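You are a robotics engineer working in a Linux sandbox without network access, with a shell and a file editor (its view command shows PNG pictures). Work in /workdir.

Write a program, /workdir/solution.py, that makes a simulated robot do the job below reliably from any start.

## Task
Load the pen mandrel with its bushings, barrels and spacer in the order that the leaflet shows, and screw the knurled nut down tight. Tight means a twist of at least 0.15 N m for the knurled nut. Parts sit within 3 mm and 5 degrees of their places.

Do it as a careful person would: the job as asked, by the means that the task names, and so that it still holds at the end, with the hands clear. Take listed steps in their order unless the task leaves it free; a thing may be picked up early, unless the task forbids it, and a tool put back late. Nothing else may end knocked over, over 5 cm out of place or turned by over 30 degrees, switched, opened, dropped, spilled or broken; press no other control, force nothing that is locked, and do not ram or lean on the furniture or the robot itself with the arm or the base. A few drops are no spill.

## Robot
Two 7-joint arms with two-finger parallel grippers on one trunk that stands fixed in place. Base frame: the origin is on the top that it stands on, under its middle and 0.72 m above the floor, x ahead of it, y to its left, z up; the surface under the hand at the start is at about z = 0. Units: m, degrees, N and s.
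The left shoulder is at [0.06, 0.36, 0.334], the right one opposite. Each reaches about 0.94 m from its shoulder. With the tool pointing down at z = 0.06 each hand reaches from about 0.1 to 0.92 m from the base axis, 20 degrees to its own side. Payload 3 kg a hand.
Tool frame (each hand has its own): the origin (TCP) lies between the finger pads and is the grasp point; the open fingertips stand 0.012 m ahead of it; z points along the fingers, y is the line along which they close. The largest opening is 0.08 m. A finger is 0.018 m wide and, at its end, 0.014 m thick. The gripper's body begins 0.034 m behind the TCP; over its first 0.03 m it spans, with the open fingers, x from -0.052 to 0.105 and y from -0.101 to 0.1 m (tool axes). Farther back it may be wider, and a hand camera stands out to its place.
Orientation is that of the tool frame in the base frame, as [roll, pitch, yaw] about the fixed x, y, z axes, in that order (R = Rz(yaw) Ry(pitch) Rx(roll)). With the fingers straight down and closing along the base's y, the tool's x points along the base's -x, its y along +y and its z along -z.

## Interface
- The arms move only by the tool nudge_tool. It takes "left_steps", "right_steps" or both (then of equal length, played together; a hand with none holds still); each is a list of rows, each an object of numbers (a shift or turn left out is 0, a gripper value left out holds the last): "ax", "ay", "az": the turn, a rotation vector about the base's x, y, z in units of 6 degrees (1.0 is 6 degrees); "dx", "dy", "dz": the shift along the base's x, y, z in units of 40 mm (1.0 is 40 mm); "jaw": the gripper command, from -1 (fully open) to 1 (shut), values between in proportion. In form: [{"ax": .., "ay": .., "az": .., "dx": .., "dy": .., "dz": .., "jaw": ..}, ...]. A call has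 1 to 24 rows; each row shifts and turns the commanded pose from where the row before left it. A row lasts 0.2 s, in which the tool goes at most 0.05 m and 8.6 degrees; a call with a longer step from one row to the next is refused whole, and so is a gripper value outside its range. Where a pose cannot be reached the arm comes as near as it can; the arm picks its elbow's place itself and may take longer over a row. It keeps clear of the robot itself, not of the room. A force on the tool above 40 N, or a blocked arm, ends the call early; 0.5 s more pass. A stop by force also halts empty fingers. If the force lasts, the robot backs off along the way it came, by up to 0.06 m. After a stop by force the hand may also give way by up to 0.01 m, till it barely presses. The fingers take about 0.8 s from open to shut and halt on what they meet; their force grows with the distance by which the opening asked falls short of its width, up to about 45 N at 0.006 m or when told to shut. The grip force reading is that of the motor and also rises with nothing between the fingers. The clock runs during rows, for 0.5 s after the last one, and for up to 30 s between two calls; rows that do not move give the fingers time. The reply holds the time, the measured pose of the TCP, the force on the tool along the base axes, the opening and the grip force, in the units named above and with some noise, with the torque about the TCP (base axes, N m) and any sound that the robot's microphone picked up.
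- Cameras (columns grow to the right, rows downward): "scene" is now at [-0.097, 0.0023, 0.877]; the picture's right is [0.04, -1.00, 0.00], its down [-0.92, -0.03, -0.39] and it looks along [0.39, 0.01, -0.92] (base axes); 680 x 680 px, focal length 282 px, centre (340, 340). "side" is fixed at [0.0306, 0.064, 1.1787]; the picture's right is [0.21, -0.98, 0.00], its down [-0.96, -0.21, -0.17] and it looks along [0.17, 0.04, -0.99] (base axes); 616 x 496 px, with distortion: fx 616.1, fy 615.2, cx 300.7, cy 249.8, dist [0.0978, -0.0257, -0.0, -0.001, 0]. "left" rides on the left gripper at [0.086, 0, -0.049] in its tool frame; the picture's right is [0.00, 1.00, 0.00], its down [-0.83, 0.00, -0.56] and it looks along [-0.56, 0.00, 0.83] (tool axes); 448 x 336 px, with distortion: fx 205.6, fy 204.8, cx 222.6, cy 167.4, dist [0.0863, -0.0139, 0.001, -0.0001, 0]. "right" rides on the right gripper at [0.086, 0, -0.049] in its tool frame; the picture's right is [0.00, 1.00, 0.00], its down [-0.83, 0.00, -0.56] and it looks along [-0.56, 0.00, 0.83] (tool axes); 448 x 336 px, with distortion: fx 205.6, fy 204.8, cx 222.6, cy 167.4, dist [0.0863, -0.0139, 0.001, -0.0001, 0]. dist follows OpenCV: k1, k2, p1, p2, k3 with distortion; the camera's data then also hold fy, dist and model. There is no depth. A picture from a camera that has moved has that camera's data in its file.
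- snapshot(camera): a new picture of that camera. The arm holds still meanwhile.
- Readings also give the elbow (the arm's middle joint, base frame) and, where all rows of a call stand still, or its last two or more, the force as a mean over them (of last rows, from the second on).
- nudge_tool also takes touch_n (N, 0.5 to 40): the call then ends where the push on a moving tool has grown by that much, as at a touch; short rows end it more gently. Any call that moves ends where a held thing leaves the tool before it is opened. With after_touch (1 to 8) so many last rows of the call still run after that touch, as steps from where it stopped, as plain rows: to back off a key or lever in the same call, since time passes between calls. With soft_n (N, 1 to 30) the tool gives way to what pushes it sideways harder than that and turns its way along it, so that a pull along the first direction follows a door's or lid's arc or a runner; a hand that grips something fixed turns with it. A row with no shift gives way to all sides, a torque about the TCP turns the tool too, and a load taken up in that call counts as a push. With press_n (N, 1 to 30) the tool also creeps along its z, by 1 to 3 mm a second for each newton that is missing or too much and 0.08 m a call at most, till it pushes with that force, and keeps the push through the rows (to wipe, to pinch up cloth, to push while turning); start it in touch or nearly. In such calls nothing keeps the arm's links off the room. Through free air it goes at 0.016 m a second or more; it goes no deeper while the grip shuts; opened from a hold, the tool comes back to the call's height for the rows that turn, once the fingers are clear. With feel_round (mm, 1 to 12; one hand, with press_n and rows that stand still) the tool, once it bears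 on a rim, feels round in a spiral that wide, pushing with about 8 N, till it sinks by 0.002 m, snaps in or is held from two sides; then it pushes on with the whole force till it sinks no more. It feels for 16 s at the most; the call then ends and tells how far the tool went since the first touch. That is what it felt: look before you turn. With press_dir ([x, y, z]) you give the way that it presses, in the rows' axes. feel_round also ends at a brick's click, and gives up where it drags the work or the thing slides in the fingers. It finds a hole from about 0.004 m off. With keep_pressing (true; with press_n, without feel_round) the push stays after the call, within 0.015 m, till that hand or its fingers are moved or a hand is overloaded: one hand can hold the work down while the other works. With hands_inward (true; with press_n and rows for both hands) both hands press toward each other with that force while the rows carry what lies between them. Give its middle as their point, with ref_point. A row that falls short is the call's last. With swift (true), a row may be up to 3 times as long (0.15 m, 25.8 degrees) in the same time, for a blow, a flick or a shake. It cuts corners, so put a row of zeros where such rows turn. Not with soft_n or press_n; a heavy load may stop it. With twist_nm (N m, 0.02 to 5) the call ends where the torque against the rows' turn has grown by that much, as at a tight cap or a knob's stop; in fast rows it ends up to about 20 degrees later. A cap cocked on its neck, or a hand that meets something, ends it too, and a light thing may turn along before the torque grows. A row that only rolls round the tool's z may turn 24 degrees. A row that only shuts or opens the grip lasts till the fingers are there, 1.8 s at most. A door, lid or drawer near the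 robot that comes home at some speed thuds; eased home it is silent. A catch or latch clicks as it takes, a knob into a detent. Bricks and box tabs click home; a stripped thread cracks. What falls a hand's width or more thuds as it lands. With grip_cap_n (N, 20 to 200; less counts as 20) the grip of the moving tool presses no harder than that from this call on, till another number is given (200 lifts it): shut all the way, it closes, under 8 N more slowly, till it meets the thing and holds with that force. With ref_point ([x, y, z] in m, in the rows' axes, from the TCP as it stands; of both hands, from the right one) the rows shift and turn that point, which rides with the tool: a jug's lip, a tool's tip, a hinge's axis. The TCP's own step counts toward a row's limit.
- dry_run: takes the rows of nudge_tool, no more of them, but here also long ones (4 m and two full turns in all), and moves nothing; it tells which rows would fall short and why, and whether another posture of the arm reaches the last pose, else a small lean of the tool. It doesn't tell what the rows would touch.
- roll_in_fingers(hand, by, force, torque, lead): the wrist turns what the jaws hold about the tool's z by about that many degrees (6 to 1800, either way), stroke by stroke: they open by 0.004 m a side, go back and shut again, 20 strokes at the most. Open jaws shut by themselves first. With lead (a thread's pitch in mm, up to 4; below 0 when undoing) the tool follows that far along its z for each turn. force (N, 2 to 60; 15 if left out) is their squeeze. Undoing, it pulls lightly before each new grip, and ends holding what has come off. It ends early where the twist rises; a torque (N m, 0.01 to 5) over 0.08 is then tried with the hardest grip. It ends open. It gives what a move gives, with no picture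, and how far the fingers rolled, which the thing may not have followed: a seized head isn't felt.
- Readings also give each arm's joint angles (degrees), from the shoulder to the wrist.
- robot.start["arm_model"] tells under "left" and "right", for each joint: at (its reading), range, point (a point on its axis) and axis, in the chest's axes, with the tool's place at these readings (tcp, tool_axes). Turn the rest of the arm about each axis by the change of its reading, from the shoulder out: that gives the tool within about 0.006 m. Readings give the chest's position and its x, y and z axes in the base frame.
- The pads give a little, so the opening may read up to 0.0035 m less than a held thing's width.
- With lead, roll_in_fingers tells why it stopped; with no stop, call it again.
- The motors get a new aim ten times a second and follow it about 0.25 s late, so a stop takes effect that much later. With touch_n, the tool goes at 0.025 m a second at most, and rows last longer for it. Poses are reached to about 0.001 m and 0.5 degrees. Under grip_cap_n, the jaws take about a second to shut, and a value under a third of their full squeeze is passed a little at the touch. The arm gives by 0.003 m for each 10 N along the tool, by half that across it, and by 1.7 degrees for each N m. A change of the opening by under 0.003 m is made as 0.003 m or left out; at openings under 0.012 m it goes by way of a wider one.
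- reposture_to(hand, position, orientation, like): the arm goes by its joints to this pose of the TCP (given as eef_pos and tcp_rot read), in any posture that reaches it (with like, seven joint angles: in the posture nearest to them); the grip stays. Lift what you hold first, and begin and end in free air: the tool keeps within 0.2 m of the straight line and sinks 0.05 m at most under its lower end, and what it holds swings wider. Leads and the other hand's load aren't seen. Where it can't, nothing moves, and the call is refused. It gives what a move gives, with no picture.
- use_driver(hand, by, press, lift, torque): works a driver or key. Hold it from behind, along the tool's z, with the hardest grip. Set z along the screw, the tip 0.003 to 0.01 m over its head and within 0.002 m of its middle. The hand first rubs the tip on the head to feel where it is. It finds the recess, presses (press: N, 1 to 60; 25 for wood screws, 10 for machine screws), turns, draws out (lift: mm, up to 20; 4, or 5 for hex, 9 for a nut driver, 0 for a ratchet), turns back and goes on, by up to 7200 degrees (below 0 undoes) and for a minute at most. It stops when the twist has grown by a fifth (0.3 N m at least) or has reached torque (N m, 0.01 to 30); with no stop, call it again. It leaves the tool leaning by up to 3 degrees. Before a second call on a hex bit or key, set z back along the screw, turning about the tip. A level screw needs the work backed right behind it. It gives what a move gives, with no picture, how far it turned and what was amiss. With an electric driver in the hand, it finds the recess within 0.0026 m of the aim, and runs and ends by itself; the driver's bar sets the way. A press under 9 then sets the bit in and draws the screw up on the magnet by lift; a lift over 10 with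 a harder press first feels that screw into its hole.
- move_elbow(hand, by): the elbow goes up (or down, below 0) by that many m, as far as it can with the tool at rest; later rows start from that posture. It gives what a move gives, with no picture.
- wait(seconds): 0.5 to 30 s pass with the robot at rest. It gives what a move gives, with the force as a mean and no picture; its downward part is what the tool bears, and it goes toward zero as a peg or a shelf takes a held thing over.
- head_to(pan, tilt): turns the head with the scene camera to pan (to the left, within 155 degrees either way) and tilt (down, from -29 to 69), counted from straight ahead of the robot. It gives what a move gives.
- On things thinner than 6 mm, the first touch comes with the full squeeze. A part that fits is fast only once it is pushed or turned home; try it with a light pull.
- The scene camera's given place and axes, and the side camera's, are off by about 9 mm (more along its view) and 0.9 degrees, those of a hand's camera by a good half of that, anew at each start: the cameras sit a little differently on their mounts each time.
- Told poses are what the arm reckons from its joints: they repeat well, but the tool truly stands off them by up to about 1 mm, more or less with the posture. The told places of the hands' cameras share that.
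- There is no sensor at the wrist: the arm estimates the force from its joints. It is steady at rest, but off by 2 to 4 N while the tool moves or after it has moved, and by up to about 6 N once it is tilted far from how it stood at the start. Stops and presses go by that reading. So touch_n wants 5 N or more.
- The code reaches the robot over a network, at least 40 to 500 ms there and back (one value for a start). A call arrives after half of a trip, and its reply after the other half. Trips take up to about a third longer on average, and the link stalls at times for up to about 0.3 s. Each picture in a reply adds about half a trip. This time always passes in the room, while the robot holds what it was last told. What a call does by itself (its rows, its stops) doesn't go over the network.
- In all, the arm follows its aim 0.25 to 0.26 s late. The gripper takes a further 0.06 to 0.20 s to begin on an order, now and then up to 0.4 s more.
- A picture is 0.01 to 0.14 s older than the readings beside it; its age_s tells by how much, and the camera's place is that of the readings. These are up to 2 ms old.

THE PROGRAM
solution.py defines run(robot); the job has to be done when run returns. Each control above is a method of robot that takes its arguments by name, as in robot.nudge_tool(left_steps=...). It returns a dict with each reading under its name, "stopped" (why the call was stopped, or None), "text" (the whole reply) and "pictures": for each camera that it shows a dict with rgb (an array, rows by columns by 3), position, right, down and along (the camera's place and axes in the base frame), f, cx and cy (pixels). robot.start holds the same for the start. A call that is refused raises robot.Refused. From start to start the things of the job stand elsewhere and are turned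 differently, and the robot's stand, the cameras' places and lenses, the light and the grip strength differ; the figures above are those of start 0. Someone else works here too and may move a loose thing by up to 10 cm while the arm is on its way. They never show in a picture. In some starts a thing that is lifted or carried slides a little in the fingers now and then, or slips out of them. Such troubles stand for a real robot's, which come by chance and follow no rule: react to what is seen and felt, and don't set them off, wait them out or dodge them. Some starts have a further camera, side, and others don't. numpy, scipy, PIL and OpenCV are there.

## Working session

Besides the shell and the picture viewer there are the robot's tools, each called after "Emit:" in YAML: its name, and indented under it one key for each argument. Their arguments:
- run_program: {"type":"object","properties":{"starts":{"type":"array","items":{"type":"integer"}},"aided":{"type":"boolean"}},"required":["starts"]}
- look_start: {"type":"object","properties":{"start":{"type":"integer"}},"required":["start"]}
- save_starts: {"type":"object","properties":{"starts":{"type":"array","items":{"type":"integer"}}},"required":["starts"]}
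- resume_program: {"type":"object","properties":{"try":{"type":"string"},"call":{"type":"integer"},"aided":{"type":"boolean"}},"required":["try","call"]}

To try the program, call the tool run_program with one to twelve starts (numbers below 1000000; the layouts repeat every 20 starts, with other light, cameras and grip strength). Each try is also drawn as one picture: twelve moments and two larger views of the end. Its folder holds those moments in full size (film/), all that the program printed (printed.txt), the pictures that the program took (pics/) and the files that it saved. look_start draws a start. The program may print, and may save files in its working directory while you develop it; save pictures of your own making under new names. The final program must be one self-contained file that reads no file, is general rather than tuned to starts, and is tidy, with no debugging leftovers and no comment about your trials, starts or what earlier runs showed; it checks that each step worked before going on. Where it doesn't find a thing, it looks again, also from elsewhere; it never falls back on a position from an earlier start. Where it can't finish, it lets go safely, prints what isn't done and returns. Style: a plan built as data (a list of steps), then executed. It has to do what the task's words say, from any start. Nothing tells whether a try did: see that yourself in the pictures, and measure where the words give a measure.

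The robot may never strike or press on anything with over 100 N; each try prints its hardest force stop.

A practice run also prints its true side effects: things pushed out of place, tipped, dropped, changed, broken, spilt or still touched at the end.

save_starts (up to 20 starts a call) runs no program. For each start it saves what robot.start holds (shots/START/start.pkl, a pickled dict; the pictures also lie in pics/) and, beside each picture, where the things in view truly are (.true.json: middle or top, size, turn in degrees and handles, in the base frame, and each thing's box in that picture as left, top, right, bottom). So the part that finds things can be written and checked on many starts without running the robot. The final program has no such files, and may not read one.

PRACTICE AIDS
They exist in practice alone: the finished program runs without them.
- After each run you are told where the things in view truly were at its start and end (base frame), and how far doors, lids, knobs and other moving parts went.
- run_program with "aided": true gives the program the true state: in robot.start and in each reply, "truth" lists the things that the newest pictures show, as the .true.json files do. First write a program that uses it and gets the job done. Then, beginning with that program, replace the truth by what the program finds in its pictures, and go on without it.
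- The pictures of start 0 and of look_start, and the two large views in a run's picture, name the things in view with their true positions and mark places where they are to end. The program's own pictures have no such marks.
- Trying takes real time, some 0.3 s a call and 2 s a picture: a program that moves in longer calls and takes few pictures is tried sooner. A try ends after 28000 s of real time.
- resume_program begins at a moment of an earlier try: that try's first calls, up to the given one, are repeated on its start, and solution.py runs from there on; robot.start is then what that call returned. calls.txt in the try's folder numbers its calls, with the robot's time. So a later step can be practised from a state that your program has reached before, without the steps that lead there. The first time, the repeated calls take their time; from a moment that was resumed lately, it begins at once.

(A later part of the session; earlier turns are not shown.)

```bash
cd /workdir && cat src/10_geom.py src/20_view.py src/25_scene.py
```

```text
# ------------------------------------------------------------------------------------------
# Geometry: poses, the arms' chains and what they must keep clear of
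# ------------------------------------------------------------------------------------------

def turn(axis, degrees):
    """Rotation matrices about one axis, for any array of angles."""
    angle = np.radians(np.asarray(degrees, float))[..., None, None]
    cross = np.cross(np.eye(3), axis)
    return np.eye(3) + np.sin(angle) * cross + (1 - np.cos(angle)) * (cross @ cross)


def tool_axes(pose):
    return turn(UP, pose[..., 3]) @ turn([0, 1, 0], 180 + pose[..., 4])


def heading(degrees):
    return turn(UP, degrees)[..., 0]


def wrap(degrees, period=360):
    return (degrees + period / 2) % period - period / 2


def raised(pose, by):
    return pose + np.multiply.outer(by, [0, 0, 1, 0, 0])


def backed_off(pose, height):
    """The pose drawn back till the TCP is that high, on a slant of half the tool's tilt."""
    along = tool_axes(pose * [1, 1, 1, 1, 0.5])[..., 2]
    moved = np.array(pose, float)
    moved[..., :3] += along * ((height - moved[..., 2]) / along[..., 2])[..., None]
    return moved


def between(start, goal, fractions, pivot=None):
    """Poses from start to goal: on a straight line, or swung round the pivot, but not out towards the wall."""
    start, goal = np.broadcast_arrays(start, goal)
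    poses = start + np.multiply.outer(fractions, goal - start)
    if pivot is not None:
        ends = [np.log((p[..., :2] - pivot[:2]) @ [1, 1j]) for p in (start, goal)]
        arm = np.exp(ends[0] + np.multiply.outer(fractions, ends[1] - ends[0]))
        poses[..., 0] = np.minimum(pivot[0] + arm.real, np.maximum(np.maximum(start, goal)[..., 0], 0.38))
        poses[..., 1] = pivot[1] + arm.imag
    return poses


def box(centre, size, axes=np.eye(3), radius=0.0):
    """An obstacle: a box, grown all round by the radius."""
    return np.array(centre, float), axes, np.array(size) / 2, radius


def capsule(a, b, radius):
    a, b = np.array(a, float), np.array(b, float)
    axes = Rotation.align_vectors([b - a], [UP])[0].as_matrix()
    return box((a + b) / 2, [0, 0, np.linalg.norm(b - a)], axes, radius)


def grown(obstacles, by):
    return [(centre, axes, half, radius + by) for centre, axes, half, radius in obstacles]


def distance(points, obstacles):
    """Distance from each point to the nearest obstacle, below 0 inside one."""
    points = np.asarray(points)
    nearest = np.full(points.shape[:-1], np.inf)
    for centre, axes, half, radius in obstacles:
        out = np.abs((points - centre) @ axes) - half
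        gap = np.linalg.norm(np.maximum(out, 0), axis=-1) + np.minimum(out.max(-1), 0)
        nearest = np.minimum(nearest, gap - radius)
    return nearest


def gripper_spheres(opening):
    """Spheres [x, y, z, radius] in the tool frame that cover the hand; the fingers' six come first."""
    fingers = [[0, side * (opening / 2 + out), z, radius] for side in (1, -1)
               for out, z, radius in ((0.007, 0.003, 0.010), (0.012, -0.012, 0.012), (0.016, -0.027, 0.013))]
    body = ([[0, y, -0.055, 0.023] for y in np.linspace(-0.082, 0.082, 11)]
            + [[0, y, -0.087, 0.031] for y in np.linspace(-0.074, 0.074, 7)])
    back = [[-0.037, y, z, 0.018] for y in (-0.009, 0.009) for z in (-0.059, -0.078)]
    camera = [[0.092, 0, -0.066, 0.020], [0.062, 0, -0.088, 0.014], [0.038, 0, -0.100, 0.015]]
    wrist = [[0, 0.058, -0.125, 0.036], [0, -0.070, -0.112, 0.022], [0, 0, -0.130, 0.046],
             [0, 0, -0.165, 0.048], [0, 0, -0.207, 0.052], [0, 0, -0.245, 0.048]]
    return np.array(fingers + body + back + camera + wrist)


def clearance(centres, radii, obstacles):
    """The least gap between an arm's spheres and the obstacles or, fingers aside, the bench."""
    return np.minimum((distance(centres, obstacles) - radii).min(-1), (centres[..., 2] - radii)[..., 6:].min(-1))


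class Chain:
    """One arm's kinematics, for many postures at once."""

    def __init__(self, model, chest):
        self.at, self.limits = np.array(model["at"]), np.array(model["range"])
        self.points = np.array(model["point"]) + chest
        self.axes = np.array(model["axis"]) / np.linalg.norm(model["axis"], axis=1)[:, None]
        self.tcp = np.array(model["tcp"]) + chest
        self.tool = Rotation.from_matrix(np.array(model["tool_axes"]).T).as_matrix()
        self.shoulder = self.points[0]

    def forward(self, joints):
        """The TCP, the tool's axes, and each joint's point and axis."""
        rotation = np.broadcast_to(np.eye(3), joints.shape[:-1] + (3, 3))
        shift, points, axes = np.zeros(3), [], []
        for i, (point, axis) in enumerate(zip(self.points, self.axes)):
            points.append(rotation @ point + shift)
            axes.append(rotation @ axis)
            rotation = rotation @ turn(axis, joints[..., i] - self.at[i])
            shift = points[-1] - rotation @ point
        return rotation @ self.tcp + shift, rotation @ self.tool, np.stack(points, -2), np.stack(axes, -2)

    def spare(self, joints, axes=None):
        """The degrees that a posture has to spare at the joints' ends and in the elbow's swing."""
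        axes = self.forward(joints)[3] if axes is None else axes
        room = np.minimum(joints - self.limits[:, 0], self.limits[:, 1] - joints).min(-1)
        return np.minimum(room, ELBOW_SWING - np.degrees(np.arcsin(np.abs(axes[..., 3, 2]))))

    def track(self, joints, poses, swivel=0.0):
        """The postures along paths of poses, with the least joint motion as the arm picks them, and
        the degrees that each has to spare. A swivel, in degrees of joint motion
        for each pose, takes the elbow round the line from shoulder to wrist meanwhile."""
        joints = np.broadcast_to(joints, poses.shape[1:-1] + (7,))
        drift = np.zeros(joints.shape) + [-1, 0, 1, 0, 0, 0, 0]
        postures, spare = [], []
        for pose, wanted in zip(poses, tool_axes(poses)):
            for correction in range(3):
                tcp, tool, points, axes = self.forward(joints)
                error = np.concatenate([pose[..., :3] - tcp, np.cross(tool, wanted, axis=-2).sum(-1) / 2], -1)
                rates = np.concatenate([np.cross(axes, tcp[..., None, :] - points), axes], -1)
                gram = np.swapaxes(rates, -1, -2) @ rates + 1e-4 * np.eye(6)
                joints = joints + np.degrees(rates @ np.linalg.solve(gram, error[..., None]))[..., 0]
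                if correction == 0 and np.any(swivel):
                    idle = np.linalg.svd(rates)[0][..., 6]
                    drift = idle * np.where(np.sum(idle * drift, -1) < 0, -1, 1)[..., None]
                    joints = joints + drift * np.asarray(swivel)[..., None]
            spare.append(np.where(np.linalg.norm(error, axis=-1) < 0.003, self.spare(joints, axes), -90))
            postures.append(joints)
        return np.array(postures), np.array(spare)

    def spheres(self, joints, opening):
        """Centres and radii of spheres that cover the arm from the fingers up to the upper arm."""
        tcp, tool, points, axes = self.forward(joints)
        hand = gripper_spheres(opening)
        upper, elbow, wrist = points[..., 2, :], points[..., 3, :], points[..., 5, :]
        elbow_axis, wrist_axis, forearm = axes[..., 3, :], axes[..., 5, :], axes[..., 4, :]
        forearm = forearm * np.sign(np.sum(forearm * (elbow - wrist), -1))[..., None]
        flange = tcp - 0.2 * tool[..., 2]
        links = [((wrist + flange) / 2, 0.054), (wrist, 0.055),
                 (wrist + 0.04 * wrist_axis, 0.055), (wrist + 0.08 * wrist_axis, 0.052),
                 (wrist + 0.08 * forearm + 0.08 * wrist_axis, 0.04),
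                 (wrist + 0.15 * forearm + 0.06 * wrist_axis, 0.045),
                 (wrist + 0.23 * forearm, 0.06), (wrist + 0.31 * forearm, 0.06),
                 (elbow + 0.05 * elbow_axis, 0.062), (elbow - 0.05 * elbow_axis, 0.062),
                 (0.25 * self.shoulder + 0.75 * upper, 0.062), (0.55 * self.shoulder + 0.45 * upper, 0.062)]
        centres = np.concatenate([tcp[..., None, :] + hand[:, :3] @ np.swapaxes(tool, -1, -2),
                                  np.stack([centre for centre, _ in links], -2)], -2)
        return centres, np.r_[hand[:, 3], [radius + 0.006 for _, radius in links]]

    def stand(self):
        """The arm's foot and column."""
        foot = self.shoulder * [1, 1, 0]
        return [capsule(foot - 0.05 * UP, foot + 0.01 * UP, 0.073), capsule(foot, foot + 0.24 * UP, 0.060),
                box(foot + [-0.058, 0, 0.009], [0.186, 0.175, 0.018]),
                capsule(foot + [-0.06, 0, 0.05], foot + [0, 0, 0.07], 0.07)]

    def keep_out(self):
        """The zone round the column that the robot keeps its arms out of."""
        return capsule(self.shoulder * [1, 1, 0], self.shoulder * [1, 1, 0.5], 0.098)

    def body(self, joints):
        """The arm above its column, as obstacles."""
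        across = 0.06 * self.forward(joints)[3][1]
        centres, radii = self.spheres(joints, 0.08)
        return ([capsule(self.shoulder - across, self.shoulder + across, 0.080)]
                + [capsule(self.shoulder + side * across, self.shoulder - 0.15 * UP, 0.070) for side in (1, -1)]
                + [box(centre, [0, 0, 0], radius=radius + 0.01) for centre, radius in zip(centres, radii)
                   if radius > 0.039]
                + [box(centres[:6].mean(0) + 0.06 * UP, [0, 0, 0], radius=0.115)])


LEAST_CLEARANCE, JOINT_MARGIN = 0.003, 2.0
ELBOW_SWING = 32        # with its elbow swung out farther, an arm does not keep to the planned posture
CAMERA_POST = [capsule([0, 0, -0.05], [0, 0, 0.05], 0.059), box([-0.028, 0, 0.108], [0.20, 0.066, 0.036]),
               capsule([0.015, 0, 0.11], [-0.16, 0, 0.85], 0.025), capsule([-0.02, 0, 0.25], [-0.16, 0, 0.85], 0.045)]
BENCH = box([0.27, 0, 0], [0.76, 0.84, 0])
WALL_AND_SHELF = [box([0.87, 0, 0.5], [0.4, 3, 2]), box([0.70, 0, 0.615], [0.38, 3, 0.09]),
                  box([0.70, 0, 0.52], [0.24, 3, 0.12])]


@dataclass
class Reach:
    """A way to bring a hand to a pose: across to the hover pose, into a posture, then down."""
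    choice: int
    pose: np.ndarray
    hover: np.ndarray
    posture: np.ndarray
    clearance: float
    merit: float
    detour: bool = False


def find_reaches(chain, joints, start, poses, hovers, merits, opening, obstacles):
    """The ways in which an arm can get to one of these poses untouched, best first."""
    hand = gripper_spheres(opening)
    way_down = between(hovers, poses, np.linspace(0, 1, 13))
    spread = hand[:, :3] @ np.swapaxes(tool_axes(poses), -1, -2)
    room = np.full(len(poses), np.inf)
    for level in way_down[::-1]:
        free = room > LEAST_CLEARANCE
        room[free] = np.minimum(room[free], clearance(level[free, None, :3] + spread[free], hand[:, 3], obstacles))
    order = np.argsort(-(merits + worth(room)))
    order = order[room[order] > LEAST_CLEARANCE]
    reaches, fractions = [], np.linspace(0, 1, 19)[1:]
    fading = np.clip(1.5 - 3 * fractions, 0, 1)     # what is lacking at the start is excused for a while
    for batch in np.array_split(order, 1 + len(order) // 32):
        if len(batch) == 0 or (reaches and reaches[0].merit > merits[batch[0]] + worth(room[batch[0]])):
            break
        across, spare = chain.track(joints, between(start, hovers[batch], fractions, chain.shoulder))
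        spare = spare + np.outer(fading, max(JOINT_MARGIN + 2 - chain.spare(joints), 0))
        gap = clearance(*chain.spheres(across[1::2], opening), obstacles)
        gap = (gap + np.outer(fading[1::2], max(0.01 - clearance(*chain.spheres(joints, opening), obstacles), 0))).min(0)
        usable = (spare.min(0) > JOINT_MARGIN) & (gap > LEAST_CLEARANCE)
        room[batch] = np.minimum(room[batch], gap)
        if not usable.any():
            continue
        batch, arrival = batch[usable], across[-1][usable]
        swivelled, spare = chain.track(arrival, np.tile(hovers[batch], (8, 2, 1, 1)), np.array([[-12.0], [12.0]]))
        swivelled, spare = swivelled[1::2], np.minimum.accumulate(spare)[1::2]
        postures = np.concatenate([arrival[None], swivelled.reshape(8, -1, 7)])
        spare = np.concatenate([np.full((1, len(batch)), 90), spare.reshape(8, -1)])
        down, spare_down = chain.track(postures, np.repeat(way_down[:, None, batch], 9, 1))
        spare = np.minimum(spare, spare_down.min(0))
        gap = clearance(*chain.spheres(down[[0, 3, 6, 8, 10, 11, 12]], opening), obstacles).min(0)
        gap = np.minimum(gap, room[batch])
        merit = (merits[batch] + worth(gap) + 0.3 * np.minimum(spare, 10) - 3
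                 - 0.01 * np.abs(postures - arrival).max(-1) - (postures[..., 2] / 35) ** 2
                 - (np.ptp(down[..., 4], axis=0) / 25) ** 2)
        merit[(spare < JOINT_MARGIN) | (gap < LEAST_CLEARANCE)] = -np.inf
        for column, (row, index) in enumerate(zip(merit.argmax(0), batch)):
            if np.isfinite(merit[row, column]):
                reaches.append(Reach(index, poses[index], hovers[index], postures[row, column],
                                     gap[row, column], merit[row, column]))
        reaches.sort(key=lambda reach: -reach.merit)
    return reaches


def worth(gap):
    """What a clearance counts for in a reach's merit: much while it is small, nothing more once ample."""
    return np.interp(gap, [0, 0.010, 0.020, 0.035], [-40, -10, -3, 0])



# ------------------------------------------------------------------------------------------
# Pictures
# ------------------------------------------------------------------------------------------

FINGER_BOXES = [(0.006, 0.0, [0.020, 0.014, 0.022]), (0.012, -0.014, [0.022, 0.019, 0.016]),
                (0.016, -0.035, [0.024, 0.026, 0.030])]     # how far out, how far along, size


def camera_axes(picture):
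    return Rotation.from_matrix(np.array([picture["right"], picture["down"], picture["along"]]).T).as_matrix()


class View:
    """A picture and its camera. A hand's camera is placed by the hand's reading and its mount."""

    def __init__(self, picture, arm=None):
        self.rgb = picture["rgb"].astype(np.float32)
        red, green, blue = np.moveaxis(np.log(self.rgb + 8), -1, 0)
        self.light, self.redness, self.yellowness = (red + green + blue) / 3, red - green, green - blue
        self.size = np.array(self.rgb.shape[1::-1])
        self.focal = np.array([picture["f"], picture.get("fy", picture["f"])])
        self.middle = np.array([picture["cx"], picture["cy"]])
        self.distortion = np.array(picture.get("dist", np.zeros(5)), float)
        self.place, self.axes = np.array(picture["position"], float), camera_axes(picture)
        self.fingers = []
        if arm:
            self.tcp, self.tool, self.opening = arm.position, self.axes @ arm.camera_axes.T, arm.opening
            self.fingers = [box(self.tcp + self.tool @ [0, side * (self.opening / 2 + out), z], size, self.tool)
                            for side in (1, -1) for out, z, size in FINGER_BOXES]
            self.told = self.tcp + self.tool @ arm.camera_place, self.axes
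            self.remount(arm.mount)

    def remount(self, mount):
        """Shift and turn the camera from its told place, in its own axes."""
        place, axes = self.told
        self.place, self.axes = place + axes @ mount[:3], axes @ Rotation.from_rotvec(mount[3:]).as_matrix()
        return self

    def project(self, points):
        local = np.reshape(points - self.place, (-1, 3)) @ self.axes
        x, y = local.T[:2] / np.maximum(local[:, 2], 1e-3)
        k1, k2, p1, p2, k3 = self.distortion
        r2 = np.minimum(x * x + y * y, 3.0)
        gain = 1 + r2 * (k1 + r2 * (k2 + r2 * k3)) + 2 * (p2 * x + p1 * y)
        pixels = np.stack([x * gain + r2 * p2, y * gain + r2 * p1], -1) * self.focal + self.middle
        return pixels.reshape(np.shape(points)[:-1] + (2,))

    def shows(self, pixels, margin=2):
        return ((pixels > margin) & (pixels < self.size - 1 - margin)).all(-1)

    def sees(self, points):
        """Which points lie in the picture and are not hidden by the camera's own fingers."""
        return self.shows(self.project(points)) & ~hidden(self.place, points, self.fingers)

    def study(self, obstacles, bench=None):
        """Work out the layers in which parts are sought: the colours against the bench's, and where
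        the picture is clear of the fingers and of these obstacles."""
        pixels = np.stack(np.meshgrid(*[np.arange(1.5, length, 4) for length in self.size]), -1)
        flat = cv2.undistortPoints((pixels.reshape(-1, 1, 2) - self.middle) / self.focal, np.eye(3), self.distortion)
        rays = np.dstack([flat.reshape(pixels.shape), np.ones(pixels.shape[:2])]) @ self.axes.T
        ground = self.place + rays * (self.place[2] - 0.003) / np.maximum(-rays[..., 2:], 0.1)
        clear = ~hidden(self.place, ground, self.fingers + grown(obstacles, 0.003))
        colours = np.dstack([self.light, self.redness, self.yellowness])
        on_bench = colours[2::4, 2::4][clear & (distance(ground, [BENCH]) < 0.01)]
        self.bench = np.median(on_bench, axis=0) if bench is None or (obstacles and len(on_bench) > 1000) else bench
        clear = cv2.resize(clear.astype(np.float32), self.size, interpolation=cv2.INTER_LINEAR)
        self.layers = np.dstack([cv2.GaussianBlur(colours - self.bench, (0, 0), 0.5), np.float32(clear > 0.7)])
        return self


def hidden(eye, points, obstacles):
    """Which points have an obstacle between them and the eye."""
    rays = np.reshape(points - eye, (-1, 3))
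    blocked = np.zeros(len(rays), bool)
    for obstacle in obstacles:
        centre, axes, half, radius = obstacle
        origin, local = (eye - centre) @ axes, rays @ axes + 1e-12
        sides = np.copysign(half + radius, local)
        enter, leave = np.maximum(((-sides - origin) / local).max(1), 0), np.minimum(((sides - origin) / local).min(1), 1)
        near = np.flatnonzero((enter < leave) & ~blocked)
        inside = eye + rays[near] * np.linspace(enter[near], leave[near], 7)[1:-1, :, None]
        blocked[near] = distance(inside, [obstacle]).min(0) < 1e-6
    return blocked.reshape(np.shape(points)[:-1])


def sample(image, pixels):
    """The image's values at an array of pixels [column, row]; outside the image they are 0."""
    flat = np.reshape(pixels, (-1, 2))
    sheet = np.zeros((len(flat) // 512 + 1, 512, 2), np.float32)
    sheet.reshape(-1, 2)[:len(flat)] = flat
    values = cv2.remap(image, sheet, None, cv2.INTER_LINEAR).reshape((-1,) + image.shape[2:])
    return values[:len(flat)].reshape(np.shape(pixels)[:-1] + image.shape[2:])


def grid(centre, half, step, z=0.0):
    """Points of a level rectangle, with x along the first axis and y along the second."""
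    along, across = [np.arange(-round(extent / step), round(extent / step) + 1) * step for extent in np.broadcast_to(half, 2)]
    return np.stack(np.broadcast_arrays(centre[0] + along[:, None], centre[1] + across, z), -1)


def search(score, start, steps, counts, rounds=3):
    """The best-scoring values on a grid round the start, then on ever finer grids round the best."""
    best, steps = np.array(start, float), np.array(steps, float)
    for _ in range(rounds):
        axes = [value + step * np.arange(-count, count + 1) for value, step, count in zip(best, steps, counts)]
        trials = np.stack(np.meshgrid(*axes), -1).reshape(-1, len(best))
        scores = np.concatenate([score(batch) for batch in np.array_split(trials, 1 + len(trials) // 500)])
        best, steps, counts = trials[scores.argmax()], steps / 2.5, np.minimum(counts, 2)
    return best, scores.max()


def frame(width, length, inset, count=12):
    """Points round a rectangle about the origin, that far inside its edges."""
    along = np.linspace(-0.45, 0.45, count)
    return np.concatenate([np.c_[0 * along + side * (width / 2 - inset), along * length] for side in (1, -1)]
                          + [np.c_[along * width, 0 * along + side * (length / 2 - inset)] for side in (1, -1)])


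def standing_out(view, image, inside, outside):
    """How much higher the image is at the inside points than at the outside ones."""
    inner, outer = view.project(inside), view.project(outside)
    step = sample(image, inner) - sample(image, outer)
    return np.mean(step * view.shows(inner) * view.shows(outer), -1)


def placed(points, places):
    """Points of a thing's own frame in the base frame, for each place [x, y, yaw] of the thing."""
    return points @ np.swapaxes(turn(UP, places[..., 2]), -1, -2) + places[..., None, :] * [1, 1, 0]


def find_foot(view, start=(0.27, 0.0, 0.0), steps=(0.01, 0.01, 15), counts=(22, 45, 6)):
    """The rough place [x, y, yaw] of the mandrel's foot, a wooden slab on the green bench."""
    bench = grid(start, 0.18, 0.01)
    bench = np.median(sample(view.redness, view.project(bench[view.sees(bench)])))
    wood = cv2.GaussianBlur(np.clip((view.redness - bench) / 0.4, 0, 1), (0, 0), 1)
    rings = [np.pad(frame(*FOOT[:2], inset * steps[0], 6), ((0, 0), (0, 1)), constant_values=FOOT[2]) for inset in (1.2, -1.4)]
    place, score = search(lambda places: standing_out(view, wood, *[placed(ring, places) for ring in rings]),
                          start, steps, counts, 4)
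    return place if score > 0.5 else None


def find_leaflet(views, start=(0.47, 0.0, 0.0), steps=(0.012, 0.015, 4), counts=(10, 32, 7)):
    """The place [x, y, yaw] of the lower edge of the leaflet, a white card that leans back."""
    slope = turn([0, 1, 0], LEAFLET_LEAN)
    rings = [(frame(LEAFLET_LENGTH, LEAFLET_WIDTH, inset) + [LEAFLET_LENGTH / 2, 0]) @ slope.T[[2, 1]]
             for inset in (0.006, -0.006)]
    whites = [cv2.GaussianBlur(np.log(cv2.morphologyEx(view.rgb.min(2), cv2.MORPH_CLOSE, np.ones((5, 5))) + 8), (0, 0), 1)
              for view in views]
    place, score = search(lambda places: sum(standing_out(view, white, *[placed(ring, places) for ring in rings])
                                             for view, white in zip(views, whites)), start, steps, counts)
    return place if score > 0.25 else None


def leaflet_obstacle(place):
    axes = turn(UP, place[2]) @ turn([0, 1, 0], LEAFLET_LEAN)
    return box(place * [1, 1, 0] + axes @ [0.06, 0, LEAFLET_LENGTH / 2], [0.12, LEAFLET_WIDTH, LEAFLET_LENGTH], axes, 0.004)
```

```bash
cd /workdir && cat src/27_calib.py src/30_parts.py; cat dev/log.py dev/sum.py dev/ed.py dev/mk.sh; sed -n 238,250p src/50_job.py
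```

```text
# ------------------------------------------------------------------------------------------
# Calibration: where a hand's camera sits, from its finger pads and the mandrel's foot
# ------------------------------------------------------------------------------------------

PAD_FRONT, PAD_TOP = 0.0088, -0.0062                # a pad's faces, in the tool frame
PAD_FRONT_WIDTH, PAD_TOP_WIDTH = 0.0095, 0.0080


def pad_edges(view):
    """The edges between the dark pads and the light fingers, as pairs of end points."""
    front, top = view.opening / 2 + PAD_FRONT_WIDTH, view.opening / 2 + PAD_TOP_WIDTH
    edges = np.array([[[PAD_FRONT, front, 0.006], [PAD_FRONT, front, -0.004]],
                      [[0.006, top, PAD_TOP], [-0.006, top, PAD_TOP]]])
    return view.tcp + np.concatenate([edges[:, ::-1], edges * [1, -1, 1]]) @ view.tool.T


def foot_edges(place):
    """The upper edges of the foot, as pairs of end points."""
    corners = placed(np.array([[1, 1, 2], [-1, 1, 2], [-1, -1, 2], [1, -1, 2]]) * FOOT / 2, place)
    following = np.roll(corners, -1, 0)
    return np.stack([0.92 * corners + 0.08 * following, 0.08 * corners + 0.92 * following], 1)


def along_edges(view, edges):
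    """Pixels along each edge, and the way to its right in the picture."""
    fractions = np.linspace(0, 1, 10)[:, None]
    pixels = view.project(edges[..., :1, :] * (1 - fractions) + edges[..., 1:, :] * fractions)
    onward = np.gradient(pixels, axis=-2)
    return pixels, onward[..., ::-1] * [-1, 1] / (np.linalg.norm(onward, axis=-1, keepdims=True) + 1e-9)


def snap(view, image, edges, reach):
    """Where the image falls most steeply across each edge: pixels, their normals and the drop there."""
    pixels, normals = along_edges(view, edges)
    offsets = np.arange(-reach, reach + 0.01, 0.1)
    profiles = sample(image, pixels[..., None, :] + offsets[:, None] * normals[..., None, :])
    slopes = -10 * gaussian_filter1d(uniform_filter1d(profiles, 3, 1, mode="nearest"), 6, order=1, mode="nearest")
    best = offsets[slopes.argmax(-1)]
    return pixels + best[..., None] * normals, normals, slopes.max(-1) * view.shows(pixels) * (np.abs(best) < reach - 0.3)


def fit_camera(views, foot):
    """The mount of the camera that took these views, and the foot's place; None if they don't fit."""
    def pads_stand_out(shifts):
        total = 0
        for view in views:
            pixels, normals = along_edges(view, pad_edges(view) - (shifts @ view.axes.T)[:, None, None])
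            sides = [sample(-view.light, pixels + step * normals) for step in (-8, -2.5, 2.5)]
            total = total + np.minimum(np.minimum(sides[0], sides[1]) - sides[2], 0.8).mean((1, 2))
        return total

    def misses(values):
        result = [values[3:6] * 60]
        for view, (pads, sides) in zip(views, found):
            view.remount(values[:6])
            for edges, (pixels, normals, weights) in ((pad_edges(view), pads), (foot_edges(values[6:]), sides)):
                result.append((np.sum((along_edges(view, edges)[0] - pixels) * normals, -1) * weights).ravel())
        return np.concatenate(result)

    for view in views:
        view.remount(np.zeros(6))
    mount = np.r_[search(pads_stand_out, np.zeros(3), [0.002] * 3, [8] * 3)[0], 0, 0, 0]
    places = [find_foot(view.remount(mount), foot, [0.005, 0.005, 6], [12, 12, 3]) for view in views]
    if sum(place is not None for place in places) < 3:
        return None
    views, places = zip(*[(view, place) for view, place in zip(views, places) if place is not None])
    values = np.r_[mount, np.median(places, axis=0)]
    for reach in (5, 3, 2, 2):
        found = []
        for view in views:
            view.remount(values[:6])
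            edges = foot_edges(values[6:])
            outline = np.cross(edges[:, 1] - edges[:, 0], view.place - edges[:, 0])[:, 2] > 0
            *pads, pad_drop = snap(view, -view.light, pad_edges(view), reach)
            *sides, side_drop = snap(view, view.redness, edges, reach)
            found.append([(*pads, 0.4 * (pad_drop > 0.1)), (*sides, (side_drop > 0.05) & outline[:, None] & view.sees(edges).all(1)[:, None])])
        fit = least_squares(misses, values, loss="soft_l1", f_scale=0.3, x_scale=[1e-3] * 8 + [0.3])
        values = fit.x
    misfit = np.abs(fit.fun[fit.fun != 0])
    return (values[:6], values[6:]) if len(misfit) > 120 and np.median(misfit) < 0.3 else None


# ------------------------------------------------------------------------------------------
# Finding the parts
# ------------------------------------------------------------------------------------------

@dataclass(eq=False)
class Part:
    """A loose part. Its lean is 0 when it stands, 90 when its top points along its yaw, 180 on its head."""
    kind: Kind
    centre: np.ndarray
    yaw: float = 0.0
    lean: float = 0.0
    score: float = 0.0

    @property
    def axes(self):
        return turn(UP, self.yaw) @ turn([0, 1, 0], self.lean)

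    @property
    def floor(self):
        """The height of what it rests on."""
        return self.centre[2] - self.kind.underside(self.axes[:, 2])

    @property
    def obstacle(self):
        return box(self.centre, [self.kind.width, self.kind.width, self.kind.height], self.axes)


def prism_edges(width, low, high, sides):
    """A prism's lower, upper and upright edges, each as its ends and the normals of the faces that meet in it."""
    normals = heading(np.arange(sides) * 360 / sides)
    before = np.roll(normals, 1, 0)
    corners = (normals + before) * width / 2 / (1 + normals[0] @ before[0])
    following, up = np.roll(corners, -1, 0), np.tile(UP, (sides, 1))
    return [np.stack(edge, 1) for edge in ((corners + low * UP, following + low * UP, normals, -up),
                                           (corners + high * UP, following + high * UP, normals, up),
                                           (corners + low * UP, corners + high * UP, normals, before))]


@cache
def shape_of(kind):
    """In a part's own frame: pieces of its edges [middle, extent, normal, other normal] and
    points of its skin [point, normal]."""
    half, sides = kind.height / 2, 4 if kind.square else 14
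    edges = prism_edges(kind.width, kind.hub - half, half, sides)
    rims = prism_edges(BORE, -half, half, 8)[:2] + prism_edges(HUB_WIDTH, -half, half, 10)[:bool(kind.hub)]
    edges = np.concatenate(edges + [rim[:, [0, 1, 3, 3]] for rim in rims])
    pieces = []
    for a, b, *normals in edges:
        count = int(np.linalg.norm(b - a) / 0.0075) + 1
        pieces += [[a + (b - a) * (i + 0.5) / count, (b - a) / count, *normals] for i in range(count)]
    around = heading(np.arange(0, 360, 90 if kind.square else 45))
    skin = ([[out * (kind.width + BORE) / 4 + end * half * UP, end * UP] for out in around for end in (1, -1)]
            + [[out * kind.width / 2 + along * half * UP, out] for out in around for along in (-0.4, 0.4)])
    return np.array(pieces), np.array(skin)


CONTRAST_WEIGHTS = np.float32([1, 2.5, 1.5])    # of lightness, redness and yellowness


def edge_evidence(view, centres, pieces, reach):
    """For each placing: the contrast across its edges and the tint just outside its outline, with weights."""
    points = centres[:, None] + pieces[:, :, 0]
    smooth = np.abs(np.sum(pieces[0, :, 2] * pieces[0, :, 3], -1) - 0.9) < 0.05
    one, other = np.einsum("hpk,hpnk->nhp", view.place - points, pieces[:, :, 2:]) > 0
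    starts, ends = view.project(points - pieces[:, :, 1] / 2), view.project(points + pieces[:, :, 1] / 2)
    middles, lengths = (starts + ends) / 2, np.linalg.norm(ends - starts, axis=-1) + 1e-6
    outward = (ends - starts)[..., ::-1] * [-1, 1] / lengths[..., None]
    outward *= np.sign(np.sum(outward * (middles - view.project(centres)[:, None]), -1, keepdims=True))
    step = max(0.9, reach * view.focal[0] / np.linalg.norm(view.place - centres[0]))
    inner, outer, beyond = [sample(view.layers, middles + out * outward) for out in (-step, step, step + 1.5)]
    clear = inner[..., 3] * outer[..., 3]
    contrast = np.sqrt((inner - outer)[..., :3] ** 2 @ CONTRAST_WEIGHTS ** 2)
    tint = np.sqrt(beyond[..., 1:3] ** 2 @ CONTRAST_WEIGHTS[1:] ** 2)
    return [(clear * np.log1p(contrast / 0.15), lengths * np.where(smooth, one ^ other, one | other) * (0.15 + 0.85 * clear)),
            (np.minimum(tint, 0.35), lengths * (one ^ other) * beyond[..., 3])]


def face_evidence(view, kind, centres, skin, bores):
    """For each placing: how far what faces upward is from the kind's colour, and how far an upright
    bore is from being dark, with weights."""
    spots = centres[:, None] + skin[:, :, 0]
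    seen = sample(view.layers, view.project(spots))
    facing = np.einsum("hpk,hpk->hp", view.place - spots, skin[:, :, 1]) > 0
    weights = facing * seen[..., 3] * np.maximum(skin[:, :, 1, 2], 0)
    miss = np.sum(((seen[..., :3] - kind.colour) / kind.colour_spread) ** 2, -1)
    mouth = sample(view.layers, view.project(centres + bores * np.sign(bores[:, 2:]) * kind.height / 2))
    return [(np.log1p(miss / 2) - 1, weights),
            (np.clip(mouth[:, :1] - seen[..., 0] + 0.2, 0, 0.6), weights * mouth[:, 3:] * (np.abs(bores[:, 2:]) > 0.7))]


def likeness(kind, centres, axes, views, reach):
    """How well parts with these centres and axes fit the views, their edges to within the reach.
    A true part scores 1 or more."""
    pieces, skin = [(shape.reshape(-1, 3) @ np.swapaxes(axes, -1, -2)).reshape((-1,) + shape.shape) for shape in shape_of(kind)]
    sums = sum(np.array([[np.sum(values * weights, 1), weights.sum(1)] for values, weights in
                         edge_evidence(view, centres, pieces, reach) + face_evidence(view, kind, centres, skin, axes[..., 2])])
               for view in views)
    contrast, tint, miscolour, pale_bore = sums[:, 0] / (sums[:, 1] + [[5], [1], [0.5], [0.5]])
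    return contrast - tint - 0.3 * miscolour - 1.2 * pale_bore - 0.2


def best_views(views, point, count=3):
    """The views that show a point from near and from above, the best first."""
    ring = point + 0.009 * heading(np.arange(0, 360, 45))
    merits = [(view.place[2] / np.linalg.norm(view.place - point) ** 2, sample(view.layers, view.project(ring))[:, 3].mean(), view)
              for view in views if np.linalg.norm((view.place - point)[:2]) < min(0.3, 1.8 * view.place[2])]
    return [view for merit, clear, view in sorted(merits, key=lambda m: -m[0] * m[1]) if clear > 0.7][:count]


def fit_part(part, views, span, turns=False):
    """The part moved by up to the span, and if told so turned at will, to where it fits the views best."""
    def score(reach):
        return lambda places: likeness(part.kind, np.c_[places[:, :2], np.full(len(places), part.centre[2])],
                                       turn(UP, places[:, 2]) @ turn([0, 1, 0], part.lean), views, reach)

    period = (360 if part.kind.hub else 180) if 0 < part.lean < 180 else 90 * part.kind.square
    step, yaw_step = (0.004, 12) if span > 0.01 else (0.002, 12 if part.kind.square else 22.5)
    count, yaw_count = int(np.ceil(span / step)), int(np.ceil(period / yaw_step / 2)) if turns else int(period > 0)
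    place, value = search(score(0.7 * step), [*part.centre[:2], part.yaw], [step, step, yaw_step], [count, count, yaw_count], 1)
    while step > 0.0004 and value > 0.4:
        step, yaw_step = step / 2.5, yaw_step / 2.5
        place, value = search(score(max(0.7 * step, 0.0006)), place, [step, step, yaw_step], [2, 2, 2 * (period > 0)], 1)
    return replace(part, centre=np.r_[place[:2], part.centre[2]], yaw=place[2], score=value)


def oddness(view):
    """How much each pixel differs from its surroundings."""
    window = 2 * int(0.04 * view.focal[0] / view.place[2] / 4) + 1
    small = np.uint8(np.clip(view.layers[2::4, 2::4, :3] * view.layers[2::4, 2::4, 3:] * 80 + 128, 0, 255))
    around = cv2.resize((np.float32(cv2.medianBlur(small, window)) - 128) / 80, view.size)
    return np.sqrt((view.layers[..., :3] - around) ** 2 @ CONTRAST_WEIGHTS ** 2)


def find_spots(views, points):
    """The points of a grid, 2 mm apart, at which something small stands out in the views; the clearest first."""
    total = weight = 0.0
    for view in views:
        pixels = view.project(points)
        clear = sample(view.layers, pixels)[..., 3] * (view.place[2] / np.linalg.norm(points - view.place, axis=-1)) ** 3
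        total, weight = total + clear * np.minimum(sample(oddness(view), pixels), 0.8), weight + clear
    total, weight = [cv2.GaussianBlur(layer, (0, 0), 1.6) for layer in (total, weight)]
    odd = cv2.GaussianBlur(total / (weight + 0.15), (0, 0), 1.2)
    peaks = (odd == maximum_filter(odd, 9)) & (odd > 0.17)
    return points[peaks][np.argsort(-odd[peaks])]


def guesses_at(spot, floor, kinds, views):
    """Parts of each kind and in each posture that might be at a spot, fitted to the views."""
    views = best_views(views, spot)
    if not views:
        return []
    patch = grid(spot, 0.004, 0.002, spot[2])
    colour = np.median([sample(view.layers, view.project(patch)) for view in views], axis=(0, 1, 2))
    guesses = []
    for kind in kinds:
        if np.linalg.norm(((colour[:3] - kind.colour) / kind.colour_spread)[1:]) < 3.2:
            for lean in (0, 90, 180)[:2 + bool(kind.hub)]:
                rest = np.r_[spot[:2], floor + (kind.width if lean == 90 else kind.height) / 2]
                guesses.append(fit_part(Part(kind, rest, 0, lean), views, (0.028 if lean else 0.016) if kind.square else 0.006, True))
    return guesses


LEAST_SCORE, UNSEEN_SCORE, KNOWN_BONUS, STANDING_BONUS = 0.7, 1.1, 0.25, 0.08


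def find_parts(views, points, wanted, known):
    """The loose parts of the wanted kinds: those known before, where the views bear them out or
    don't show their places, and those newly seen at the points of a grid."""
    ranked = []
    for part in known:
        others = grown([other.obstacle for other in known if other is not part], 0.005)
        showing = [view for view in best_views(views, part.centre) if not hidden(view.place, part.centre, others)]
        part = fit_part(part, showing, 0.004) if showing else part
        ranked.append((part.score + KNOWN_BONUS / len(showing) ** 2 if showing else UNSEEN_SCORE, part))
    for spot in find_spots(views, points):
        if not any(part.score > 1.25 and distance(spot, [part.obstacle]) < 0.002 for _, part in ranked[len(known):]):
            ranked += [(guess.score + STANDING_BONUS * (guess.lean == 0), guess)
                       for guess in guesses_at(spot, spot[2] - 0.010, set(wanted), views)]
    places = []     # for each place, the best guess of all and the best of each kind
    for rank, part in sorted(ranked, key=lambda entry: -entry[0]):
        core = part.centre + np.outer([-0.3, 0, 0.3], part.axes[:, 2]) * part.kind.height
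        eyes = [] if part in known else [view.place for view in best_views(views, part.centre)]
        taken = [guesses for leader, guesses in places if distance(core, [leader.obstacle]).min() < part.kind.width / 4]
        if taken:
            taken[0].setdefault(part.kind, (rank, part))
        elif not eyes or not all(hidden(eye, part.centre, grown([leader.obstacle for leader, _ in places], 0.005)) for eye in eyes):
            places.append((part, {part.kind: (rank, part)}))
    gains = np.array([[max(guesses.get(kind, [0])[0] - LEAST_SCORE, 0) for _, guesses in places] for kind in wanted])
    return [places[place][1][wanted[slot]][1] for slot, place in zip(*linear_sum_assignment(gains, maximize=True))
            if gains[slot, place] > 0]


def outline_on_rod(view, kind, lower_end):
    """The contrast at the fainter of the two flanks that a part would show on the rod in a view from the side."""
    across = np.cross(UP, view.place - lower_end)
    offsets = np.arange(kind.width / 2 - 0.002, kind.width / 2 * (1.42 if kind.square else 1) + 0.0021, 0.0005)
    line = lower_end + np.linspace(0.002, kind.height - 0.001, 12)[:, None] * UP
    points = line + np.multiply.outer([offsets, -offsets], across / np.linalg.norm(across))[:, :, None]
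    colours = sample(view.layers, view.project(points))[..., :3]
    contrast = np.sqrt((colours[:, 4:] - colours[:, :-4]) ** 2 @ CONTRAST_WEIGHTS ** 2)
    return np.median(contrast, axis=2).max(1).min()


def nut_height(view, rod):
    """The height of the nut's lower end on the rod, from a view close by; None if the view doesn't show it."""
    centre, score = search(lambda centres: likeness(NUT, centres, np.tile(np.eye(3), (len(centres), 1, 1)), [view], 0.0007),
                           rod + ROD_TOP * UP, [0.001] * 3, [2, 2, 9], 2)
    return centre[2] - NUT.height / 2 if score > LEAST_SCORE else None


# ---- development wrapper -------------------------------------------------------------------
import time, pickle, sys, os
np.set_printoptions(precision=4,suppress=True,linewidth=200)
DEV=dict(views=[],n=0,t0=time.time())
def _things(r):
    t=r.get('truth') or []
    return t['things'] if isinstance(t,dict) else t
def _short(r):
    return ' | '.join(l for l in r['text'].split('\n') if not l.startswith(('left','right','chest','head','clock','truth')))[:500]
_call=Link.call
def call(self,control,**a):
    r=_call(self,control,**a); h=a.get('hand') or ('left' if 'left_steps' in a else 'right'); DEV['n']+=1; DEV['last']=r
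    if control not in('snapshot','dry_run'):
        f=sys._getframe(1); who=[]
        while f and len(who)<9: who.append(f.f_code.co_name); f=f.f_back
        who=[w for w in who if w in Job.__dict__][:1]
        print('  %3d'%DEV['n'],control[:4],h[0],*who,*['%s=%s'%(k,v) for k,v in a.items() if k in('touch_n','press_n','twist_nm','by')],np.round(np.array(r[h+'_eef_pos'])*1e3,1).tolist(),r[h+'_tcp_rot'],'F',r[h+'_contact_force'],'Tz',r[h+'_torque'][2],'w',r[h+'_gripper_width'],'t',r['clock'],_short(r))
    return r
Link.call=call
_look=Arm.look
def look(self):
    v=_look(self); v.truth=_things(DEV['last']); f=sys._getframe(1); job=DEV['job']
    pic=DEV['last']['pictures'][self.side]
    DEV['views'].append(dict(n=DEV['n'],who=f.f_code.co_name,side=self.side,pic={k:x for k,x in pic.items() if k!='rgb'},png=cv2.imencode('.png',pic['rgb'])[1],tcp=v.tcp,opening=v.opening,camera_place=self.camera_place,camera_axes=self.camera_axes,mount=self.mount.copy(),truth=v.truth,
        held=job.held and job.held.kind.name,loaded=[k.name for k in job.loaded],joints={a.side:a.joints for a in job.arms},foot=job.foot,leaflet=job.leaflet))
    if job.held and v.truth:
        t=[x for x in v.truth if job.held.kind.name in x['name'] and np.linalg.norm(np.array(x['centre'])-v.tcp)<.05]
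        if t: print('      HELD',t[0]['centre'],t[0]['yaw'],t[0]['tilt'],'off model mm',np.round((np.array(t[0]['centre'])-v.tcp)@v.tool*1e3-job.held.centre*1e3,1))
    return v
Arm.look=look
_init=Job.__init__
def init(self,robot): _init(self,robot); DEV['job']=self
Job.__init__=init
_plan=Job.plan
def plan(self,arm,poses,*a,**k):
    t=time.time(); r=_plan(self,arm,poses,*a,**k)
    print('      plan',arm.side,sys._getframe(1).f_code.co_name,len(poses),r and (r.pose.round(3).tolist(),'gap %.0f merit %.0f'%(r.clearance*1e3,r.merit)),'%.1fs'%(time.time()-t)); return r
Job.plan=plan
_carry=carry_out
def carry_out(job,step):
    print('STEP',step.title); return _carry(job,step)
_stroke=Job.stroke
def stroke(self):
    t=_stroke(self); print('   twists',np.array(t),self.loader.reading('finger_force'),self.loader.joints); return t
Job.stroke=stroke
_outline=outline_on_rod
def outline_on_rod(*a):
    r=_outline(*a); print('   outline %.2f'%r); return r
_nh=nut_height
def nut_height(*a):
    r=_nh(*a); print('   nut height',r); return r
_slid=Hold.has_slid
_run=run
def run(robot):
    DEV.update(views=[],n=0,t0=time.time())
    try: _run(robot)
    finally:
        pickle.dump(dict(views=DEV['views'],start={k:v for k,v in robot.start.items() if k not in('pictures',)}),open('views.pkl','wb')); print('real s',int(time.time()-DEV['t0']),'\n'+' '*1500+'.')
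import sys,re
"""sum.py run [from to] : compact listing"""
name=sys.argv[1]; lo,hi=(int(sys.argv[2]),int(sys.argv[3])) if len(sys.argv)>3 else (0,10**9); full=len(sys.argv)>4
n=0
for l in open(f'/workdir/runs/{name}/printed.txt'):
    l=l.rstrip(); m=re.match(r' +(\d+) (\w+) (\w) (\w+)',l)
    if m: n=int(m.group(1))
    if not lo<=n<=hi: continue
    l=re.sub(r' ?\|? ?stops so far: \d+(, the hardest at \d+ N)?','',l).replace('; the commanded pose is now the measured one','')
    if m:
        tail=re.sub(r'.* t [\d.]+','',l).strip()
        if full or (tail and tail!='heard: thud'): print(l[:230])
    elif 'HELD' in l:
        if full or max(abs(float(x)) for x in re.findall(r'-?[\d.]+',l.split('mm')[1]))>1.5: print(n,l.strip())
    elif l.strip().startswith('plan'):
        if full or not re.search('calibrate|scan|withdraw|free_spots|is_on_rod|best_take',l) or 'None' in l: print(n,l.strip()[5:].replace("'",''))
    elif not l.startswith("CHECKP"): print(n,l[:200])
def sub(f,a,b):
    f={'h':'src/00_head.py','g':'src/10_geom.py','v':'src/20_view.py','s':'src/25_scene.py','c':'src/27_calib.py','p':'src/30_parts.py','a':'src/40_arm.py','r':'src/45_grasps.py','j':'src/50_job.py'}.get(f,f)
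    f='/workdir/'+f; s=open(f).read(); assert s.count(a)==1,(f,s.count(a),a); open(f,'w').write(s.replace(a,b))
def cut(f,a,z,b):
    """replace from the start of a up to (not including) z"""
    f={'h':'src/00_head.py','g':'src/10_geom.py','v':'src/20_view.py','s':'src/25_scene.py','c':'src/27_calib.py','p':'src/30_parts.py','a':'src/40_arm.py','r':'src/45_grasps.py','j':'src/50_job.py'}.get(f,f)
    f='/workdir/'+f; s=open(f).read(); assert s.count(a)==1,(f,s.count(a),a); i=s.index(a); j=s.index(z,i+1) if z else len(s); open(f,'w').write(s[:i]+b+s[j:])
#!/bin/bash
cd /workdir; cat src/*.py "$@" > solution.py && python -c "import solution" && python -m pyflakes solution.py 2>/dev/null | head
                if best is None or best.reach.merit < merits.max():
                    reach = self.plan(arm, grasps.poses, merits, grasps.opening, self.obstacles(arm, part, loaded))
                    if reach and (best is None or reach.merit > best.reach.merit):
                        best = Take(part, arm, reach, grasps.opening, grasps.tilts[reach.choice], fit[reach.choice])
            if best and best.reach.merit > -16 - 10 * for_rod:
                break
        return best

    def pick(self, take):
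        """Take a part, looking at it on the way down, and lift it."""
        part, arm, reach, opening = take.part, take.arm, take.reach, take.opening
        self.go(arm, reach)
        arm.set_opening(opening)
```

```bash
cd /workdir && python dev/sum.py 015_start15 268 290 f | cut -c1-260; cat dev/sim.py; sed -n 270,280p src/50_job.py
```

```text
  269 wait r recover [380.2, -499.8, 379.7] [179.9, 0.0, 155.9] F [1.4, -0.2, 0.8] Tz -0.01 w 0.0801 t 509.3
269 left free_spots 25 ([0.33, 0.095, 0.014, -40.0, 0.0], gap 44 merit -0) 0.3s
269 left free_spots 25 ([0.35, -0.045, 0.014, -40.0, 0.0], gap 46 merit -0) 0.3s
269 left free_spots 25 ([0.35, 0.015, 0.014, -40.0, 0.0], gap 46 merit -0) 0.3s
269 left free_spots 25 ([0.35, -0.105, 0.014, -60.0, 0.0], gap 35 merit -0) 0.3s
269 left put_down 180 ([0.328, 0.097, 0.017, -45.0, 10.0], gap 41 merit -0) 0.5s
  270 nudg l go [327.7, -40.2, 254.7] [-180.0, -9.7, 116.7] F [-0.7, 0.6, -0.3] Tz 0.0 w 0.0 t 512.9 heard: thud | stopped in row 7 (left hand): the held thing left the tool
270 TROUBLE the left hand did not get where it was sent: stopped in row 7 (left hand): the held thing left the tool
  271 wait r recover [379.9, -500.0, 379.5] [179.9, 0.0, 155.9] F [-0.1, 0.4, 0.0] Tz -0.03 w 0.0801 t 515.6
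  272 nudg l let_go [327.8, -40.0, 254.7] [-180.0, -9.7, 116.7] F [0.6, 1.2, -0.2] Tz -0.11 w 0.03 t 516.9
272 left best_take 231 ([0.346, 0.036, 0.016, -103.5, 50.0], gap 8 merit -36) 0.9s
272 right best_take 231 ([0.346, 0.036, 0.016, 256.5, -30.0], gap 8 merit -38) 0.7s
272 left best_take 4347 ([0.346, 0.036, 0.016, -103.5, 50.0], gap 8 merit -36) 3.8s
272 right best_take 4347 ([0.346, 0.036, 0.016, 256.5, -30.0], gap 8 merit -38) 5.0s
  274 nudg l go [321.1, -72.1, 254.9] [-179.9, -50.0, 76.7] F [1.3, 2.1, 0.2] Tz 0.16 w 0.03 t 530.2
  275 repo l go [320.2, -72.0, 255.3] [-179.9, -49.9, 76.7] F [1.3, 2.6, 0.6] Tz 0.09 w 0.03 t 531.6
  276 nudg l pick [320.3, -71.9, 255.2] [-179.9, -49.9, 76.7] F [1.4, 2.6, 0.6] Tz 0.09 w 0.03 t 532.5
  278 nudg l pick touch_n=12 [327.1, -2.8, 106.9] [-179.8, -49.8, 63.7] F [1.0, 2.6, -1.3] Tz 0.01 w 0.03 t 540.6
278 TROUBLE the way down to the spacer is not free
  280 wait r recover [379.9, -500.0, 379.5] [179.9, 0.0, 155.9] F [0.5, 0.2, -0.2] Tz -0.06 w 0.0801 t 544.0
  281 nudg l recover [324.5, -8.7, 123.4] [179.9, -49.9, 63.7] F [1.7, 2.5, -0.9] Tz 0.09 w 0.03 t 545.1 | stopped in row 2 (left hand): the force on the tool passed its limit at 40 N (the readings are from after the stop)
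281 TROUBLE the left hand did not get where it was sent: stopped in row 2 (left hand): the force on the tool passed its limit at 40 N (the readings are from after the stop)
  282 wait r recover [379.9, -500.0, 379.5] [179.9, 0.0, 155.9] F [0.1, 0.1, -0.3] Tz -0.02 w 0.0801 t 547.8
  283 nudg l recover [297.3, -62.6, 255.3] [179.9, -49.9, 63.8] F [1.3, 2.4, 0.2] Tz -0.06 w 0.03 t 549.6
283 left best_take 231 ([0.347, 0.036, 0.016, -103.5, -30.0], gap 8 merit -37) 0.8s
283 right best_take 231 ([0.347, 0.036, 0.016, 256.5, -30.0], gap 8 merit -38) 0.7s
283 left best_take 4347 ([0.347, 0.036, 0.016, -103.5, -30.0], gap 8 merit -37) 3.6s
283 right best_take 4347 ([0.347, 0.036, 0.016, 256.5, -30.0], gap 8 merit -38) 4.3s
  285 nudg l go [361.8, 98.6, 255.1] [179.8, 30.1, 76.6] F [0.5, -0.3, -0.1] Tz -0.16 w 0.03 t 562.9
  286 repo l go [361.7, 97.9, 254.9] [179.9, 30.1, 76.7] F [0.4, 0.2, 1.6] Tz 0.01 w 0.03 t 564.4
  287 repo l go [361.8, 98.0, 254.9] [179.9, 30.1, 76.7] F [1.1, 0.6, 1.0] Tz -0.05 w 0.03 t 565.9
  288 repo l go [361.5, 98.2, 255.0] [-180.0, 30.1, 76.7] F [0.1, -0.6, 1.1] Tz -0.03 w 0.03 t 567.5
  289 nudg l pick [361.5, 98.1, 255.1] [179.9, 30.0, 76.7] F [0.1, -0.6, 1.0] Tz -0.03 w 0.03 t 568.4
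from data import *
class FakeRobot:
    class Refused(Exception): pass
    def __init__(s,n): s.start=pickle.load(open(f'/workdir/shots/{n%40}/start.pkl','rb'))
def put(job,arm,joints):
    joints=np.array(joints,float)
    tcp,tool,_,_=arm.chain.forward(joints); r=dict(job.link.readings)
    r[arm.side+'_eef_pos']=tcp; r[arm.side+'_tcp_rot']=Rotation.from_matrix(tool).as_euler('xyz',degrees=True); r[arm.side+'_joint angles']=joints
    job.link.readings=r; arm.last_yaw=(joints[0]+joints[2]-joints[6])*(1 if arm.side=='right' else -1); arm.last_yaw=arm.pose[3]
def job_at(name,n):
    st,V=load_run(name); v=[v for v in V if v.n<=n][-1]; s=int(name.split('start')[1])
    job=Job(FakeRobot(s)); job.foot,job.leaflet=v.r['foot'],v.r['leaflet']
    for a in job.arms: put(job,a,v.r['joints'][a.side])
    job.loaded=[[k for k in KINDS if k.name==x][0] for x in v.r['loaded']]
    return job,V,v
def nearest(centres,radii,obs):
    g=np.array([distance(centres,[o])-radii for o in obs]); i=np.unravel_index(g.argmin(),g.shape); return 'gap %.1f mm obstacle %d %s sphere %s'%(g.min()*1e3,i[0],obs[i[0]][0],i[1:])

    def check_hold(self):
        if self.held.lost or self.held.has_slid():
            raise Trouble(f"the {self.held.kind.name} has moved in the fingers")

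    def free_spots(self, arm):
        """Places on the bench with much room round them, from which the loading hand can take a part."""
        spots = grid([0.29, self.rod[1] / 2], [0.16, 0.3], 0.02).reshape(-1, 3)
        tall = self.room(self.loader) + self.mandrel(ORDER)
        gap = np.min([distance(spots + height * UP, tall) for height in (0.02, 0.06, 0.11, 0.2)], axis=0)
        gap = np.minimum(gap, distance(spots + 0.01 * UP, [part.obstacle for part in self.parts]) * 1.8)
```

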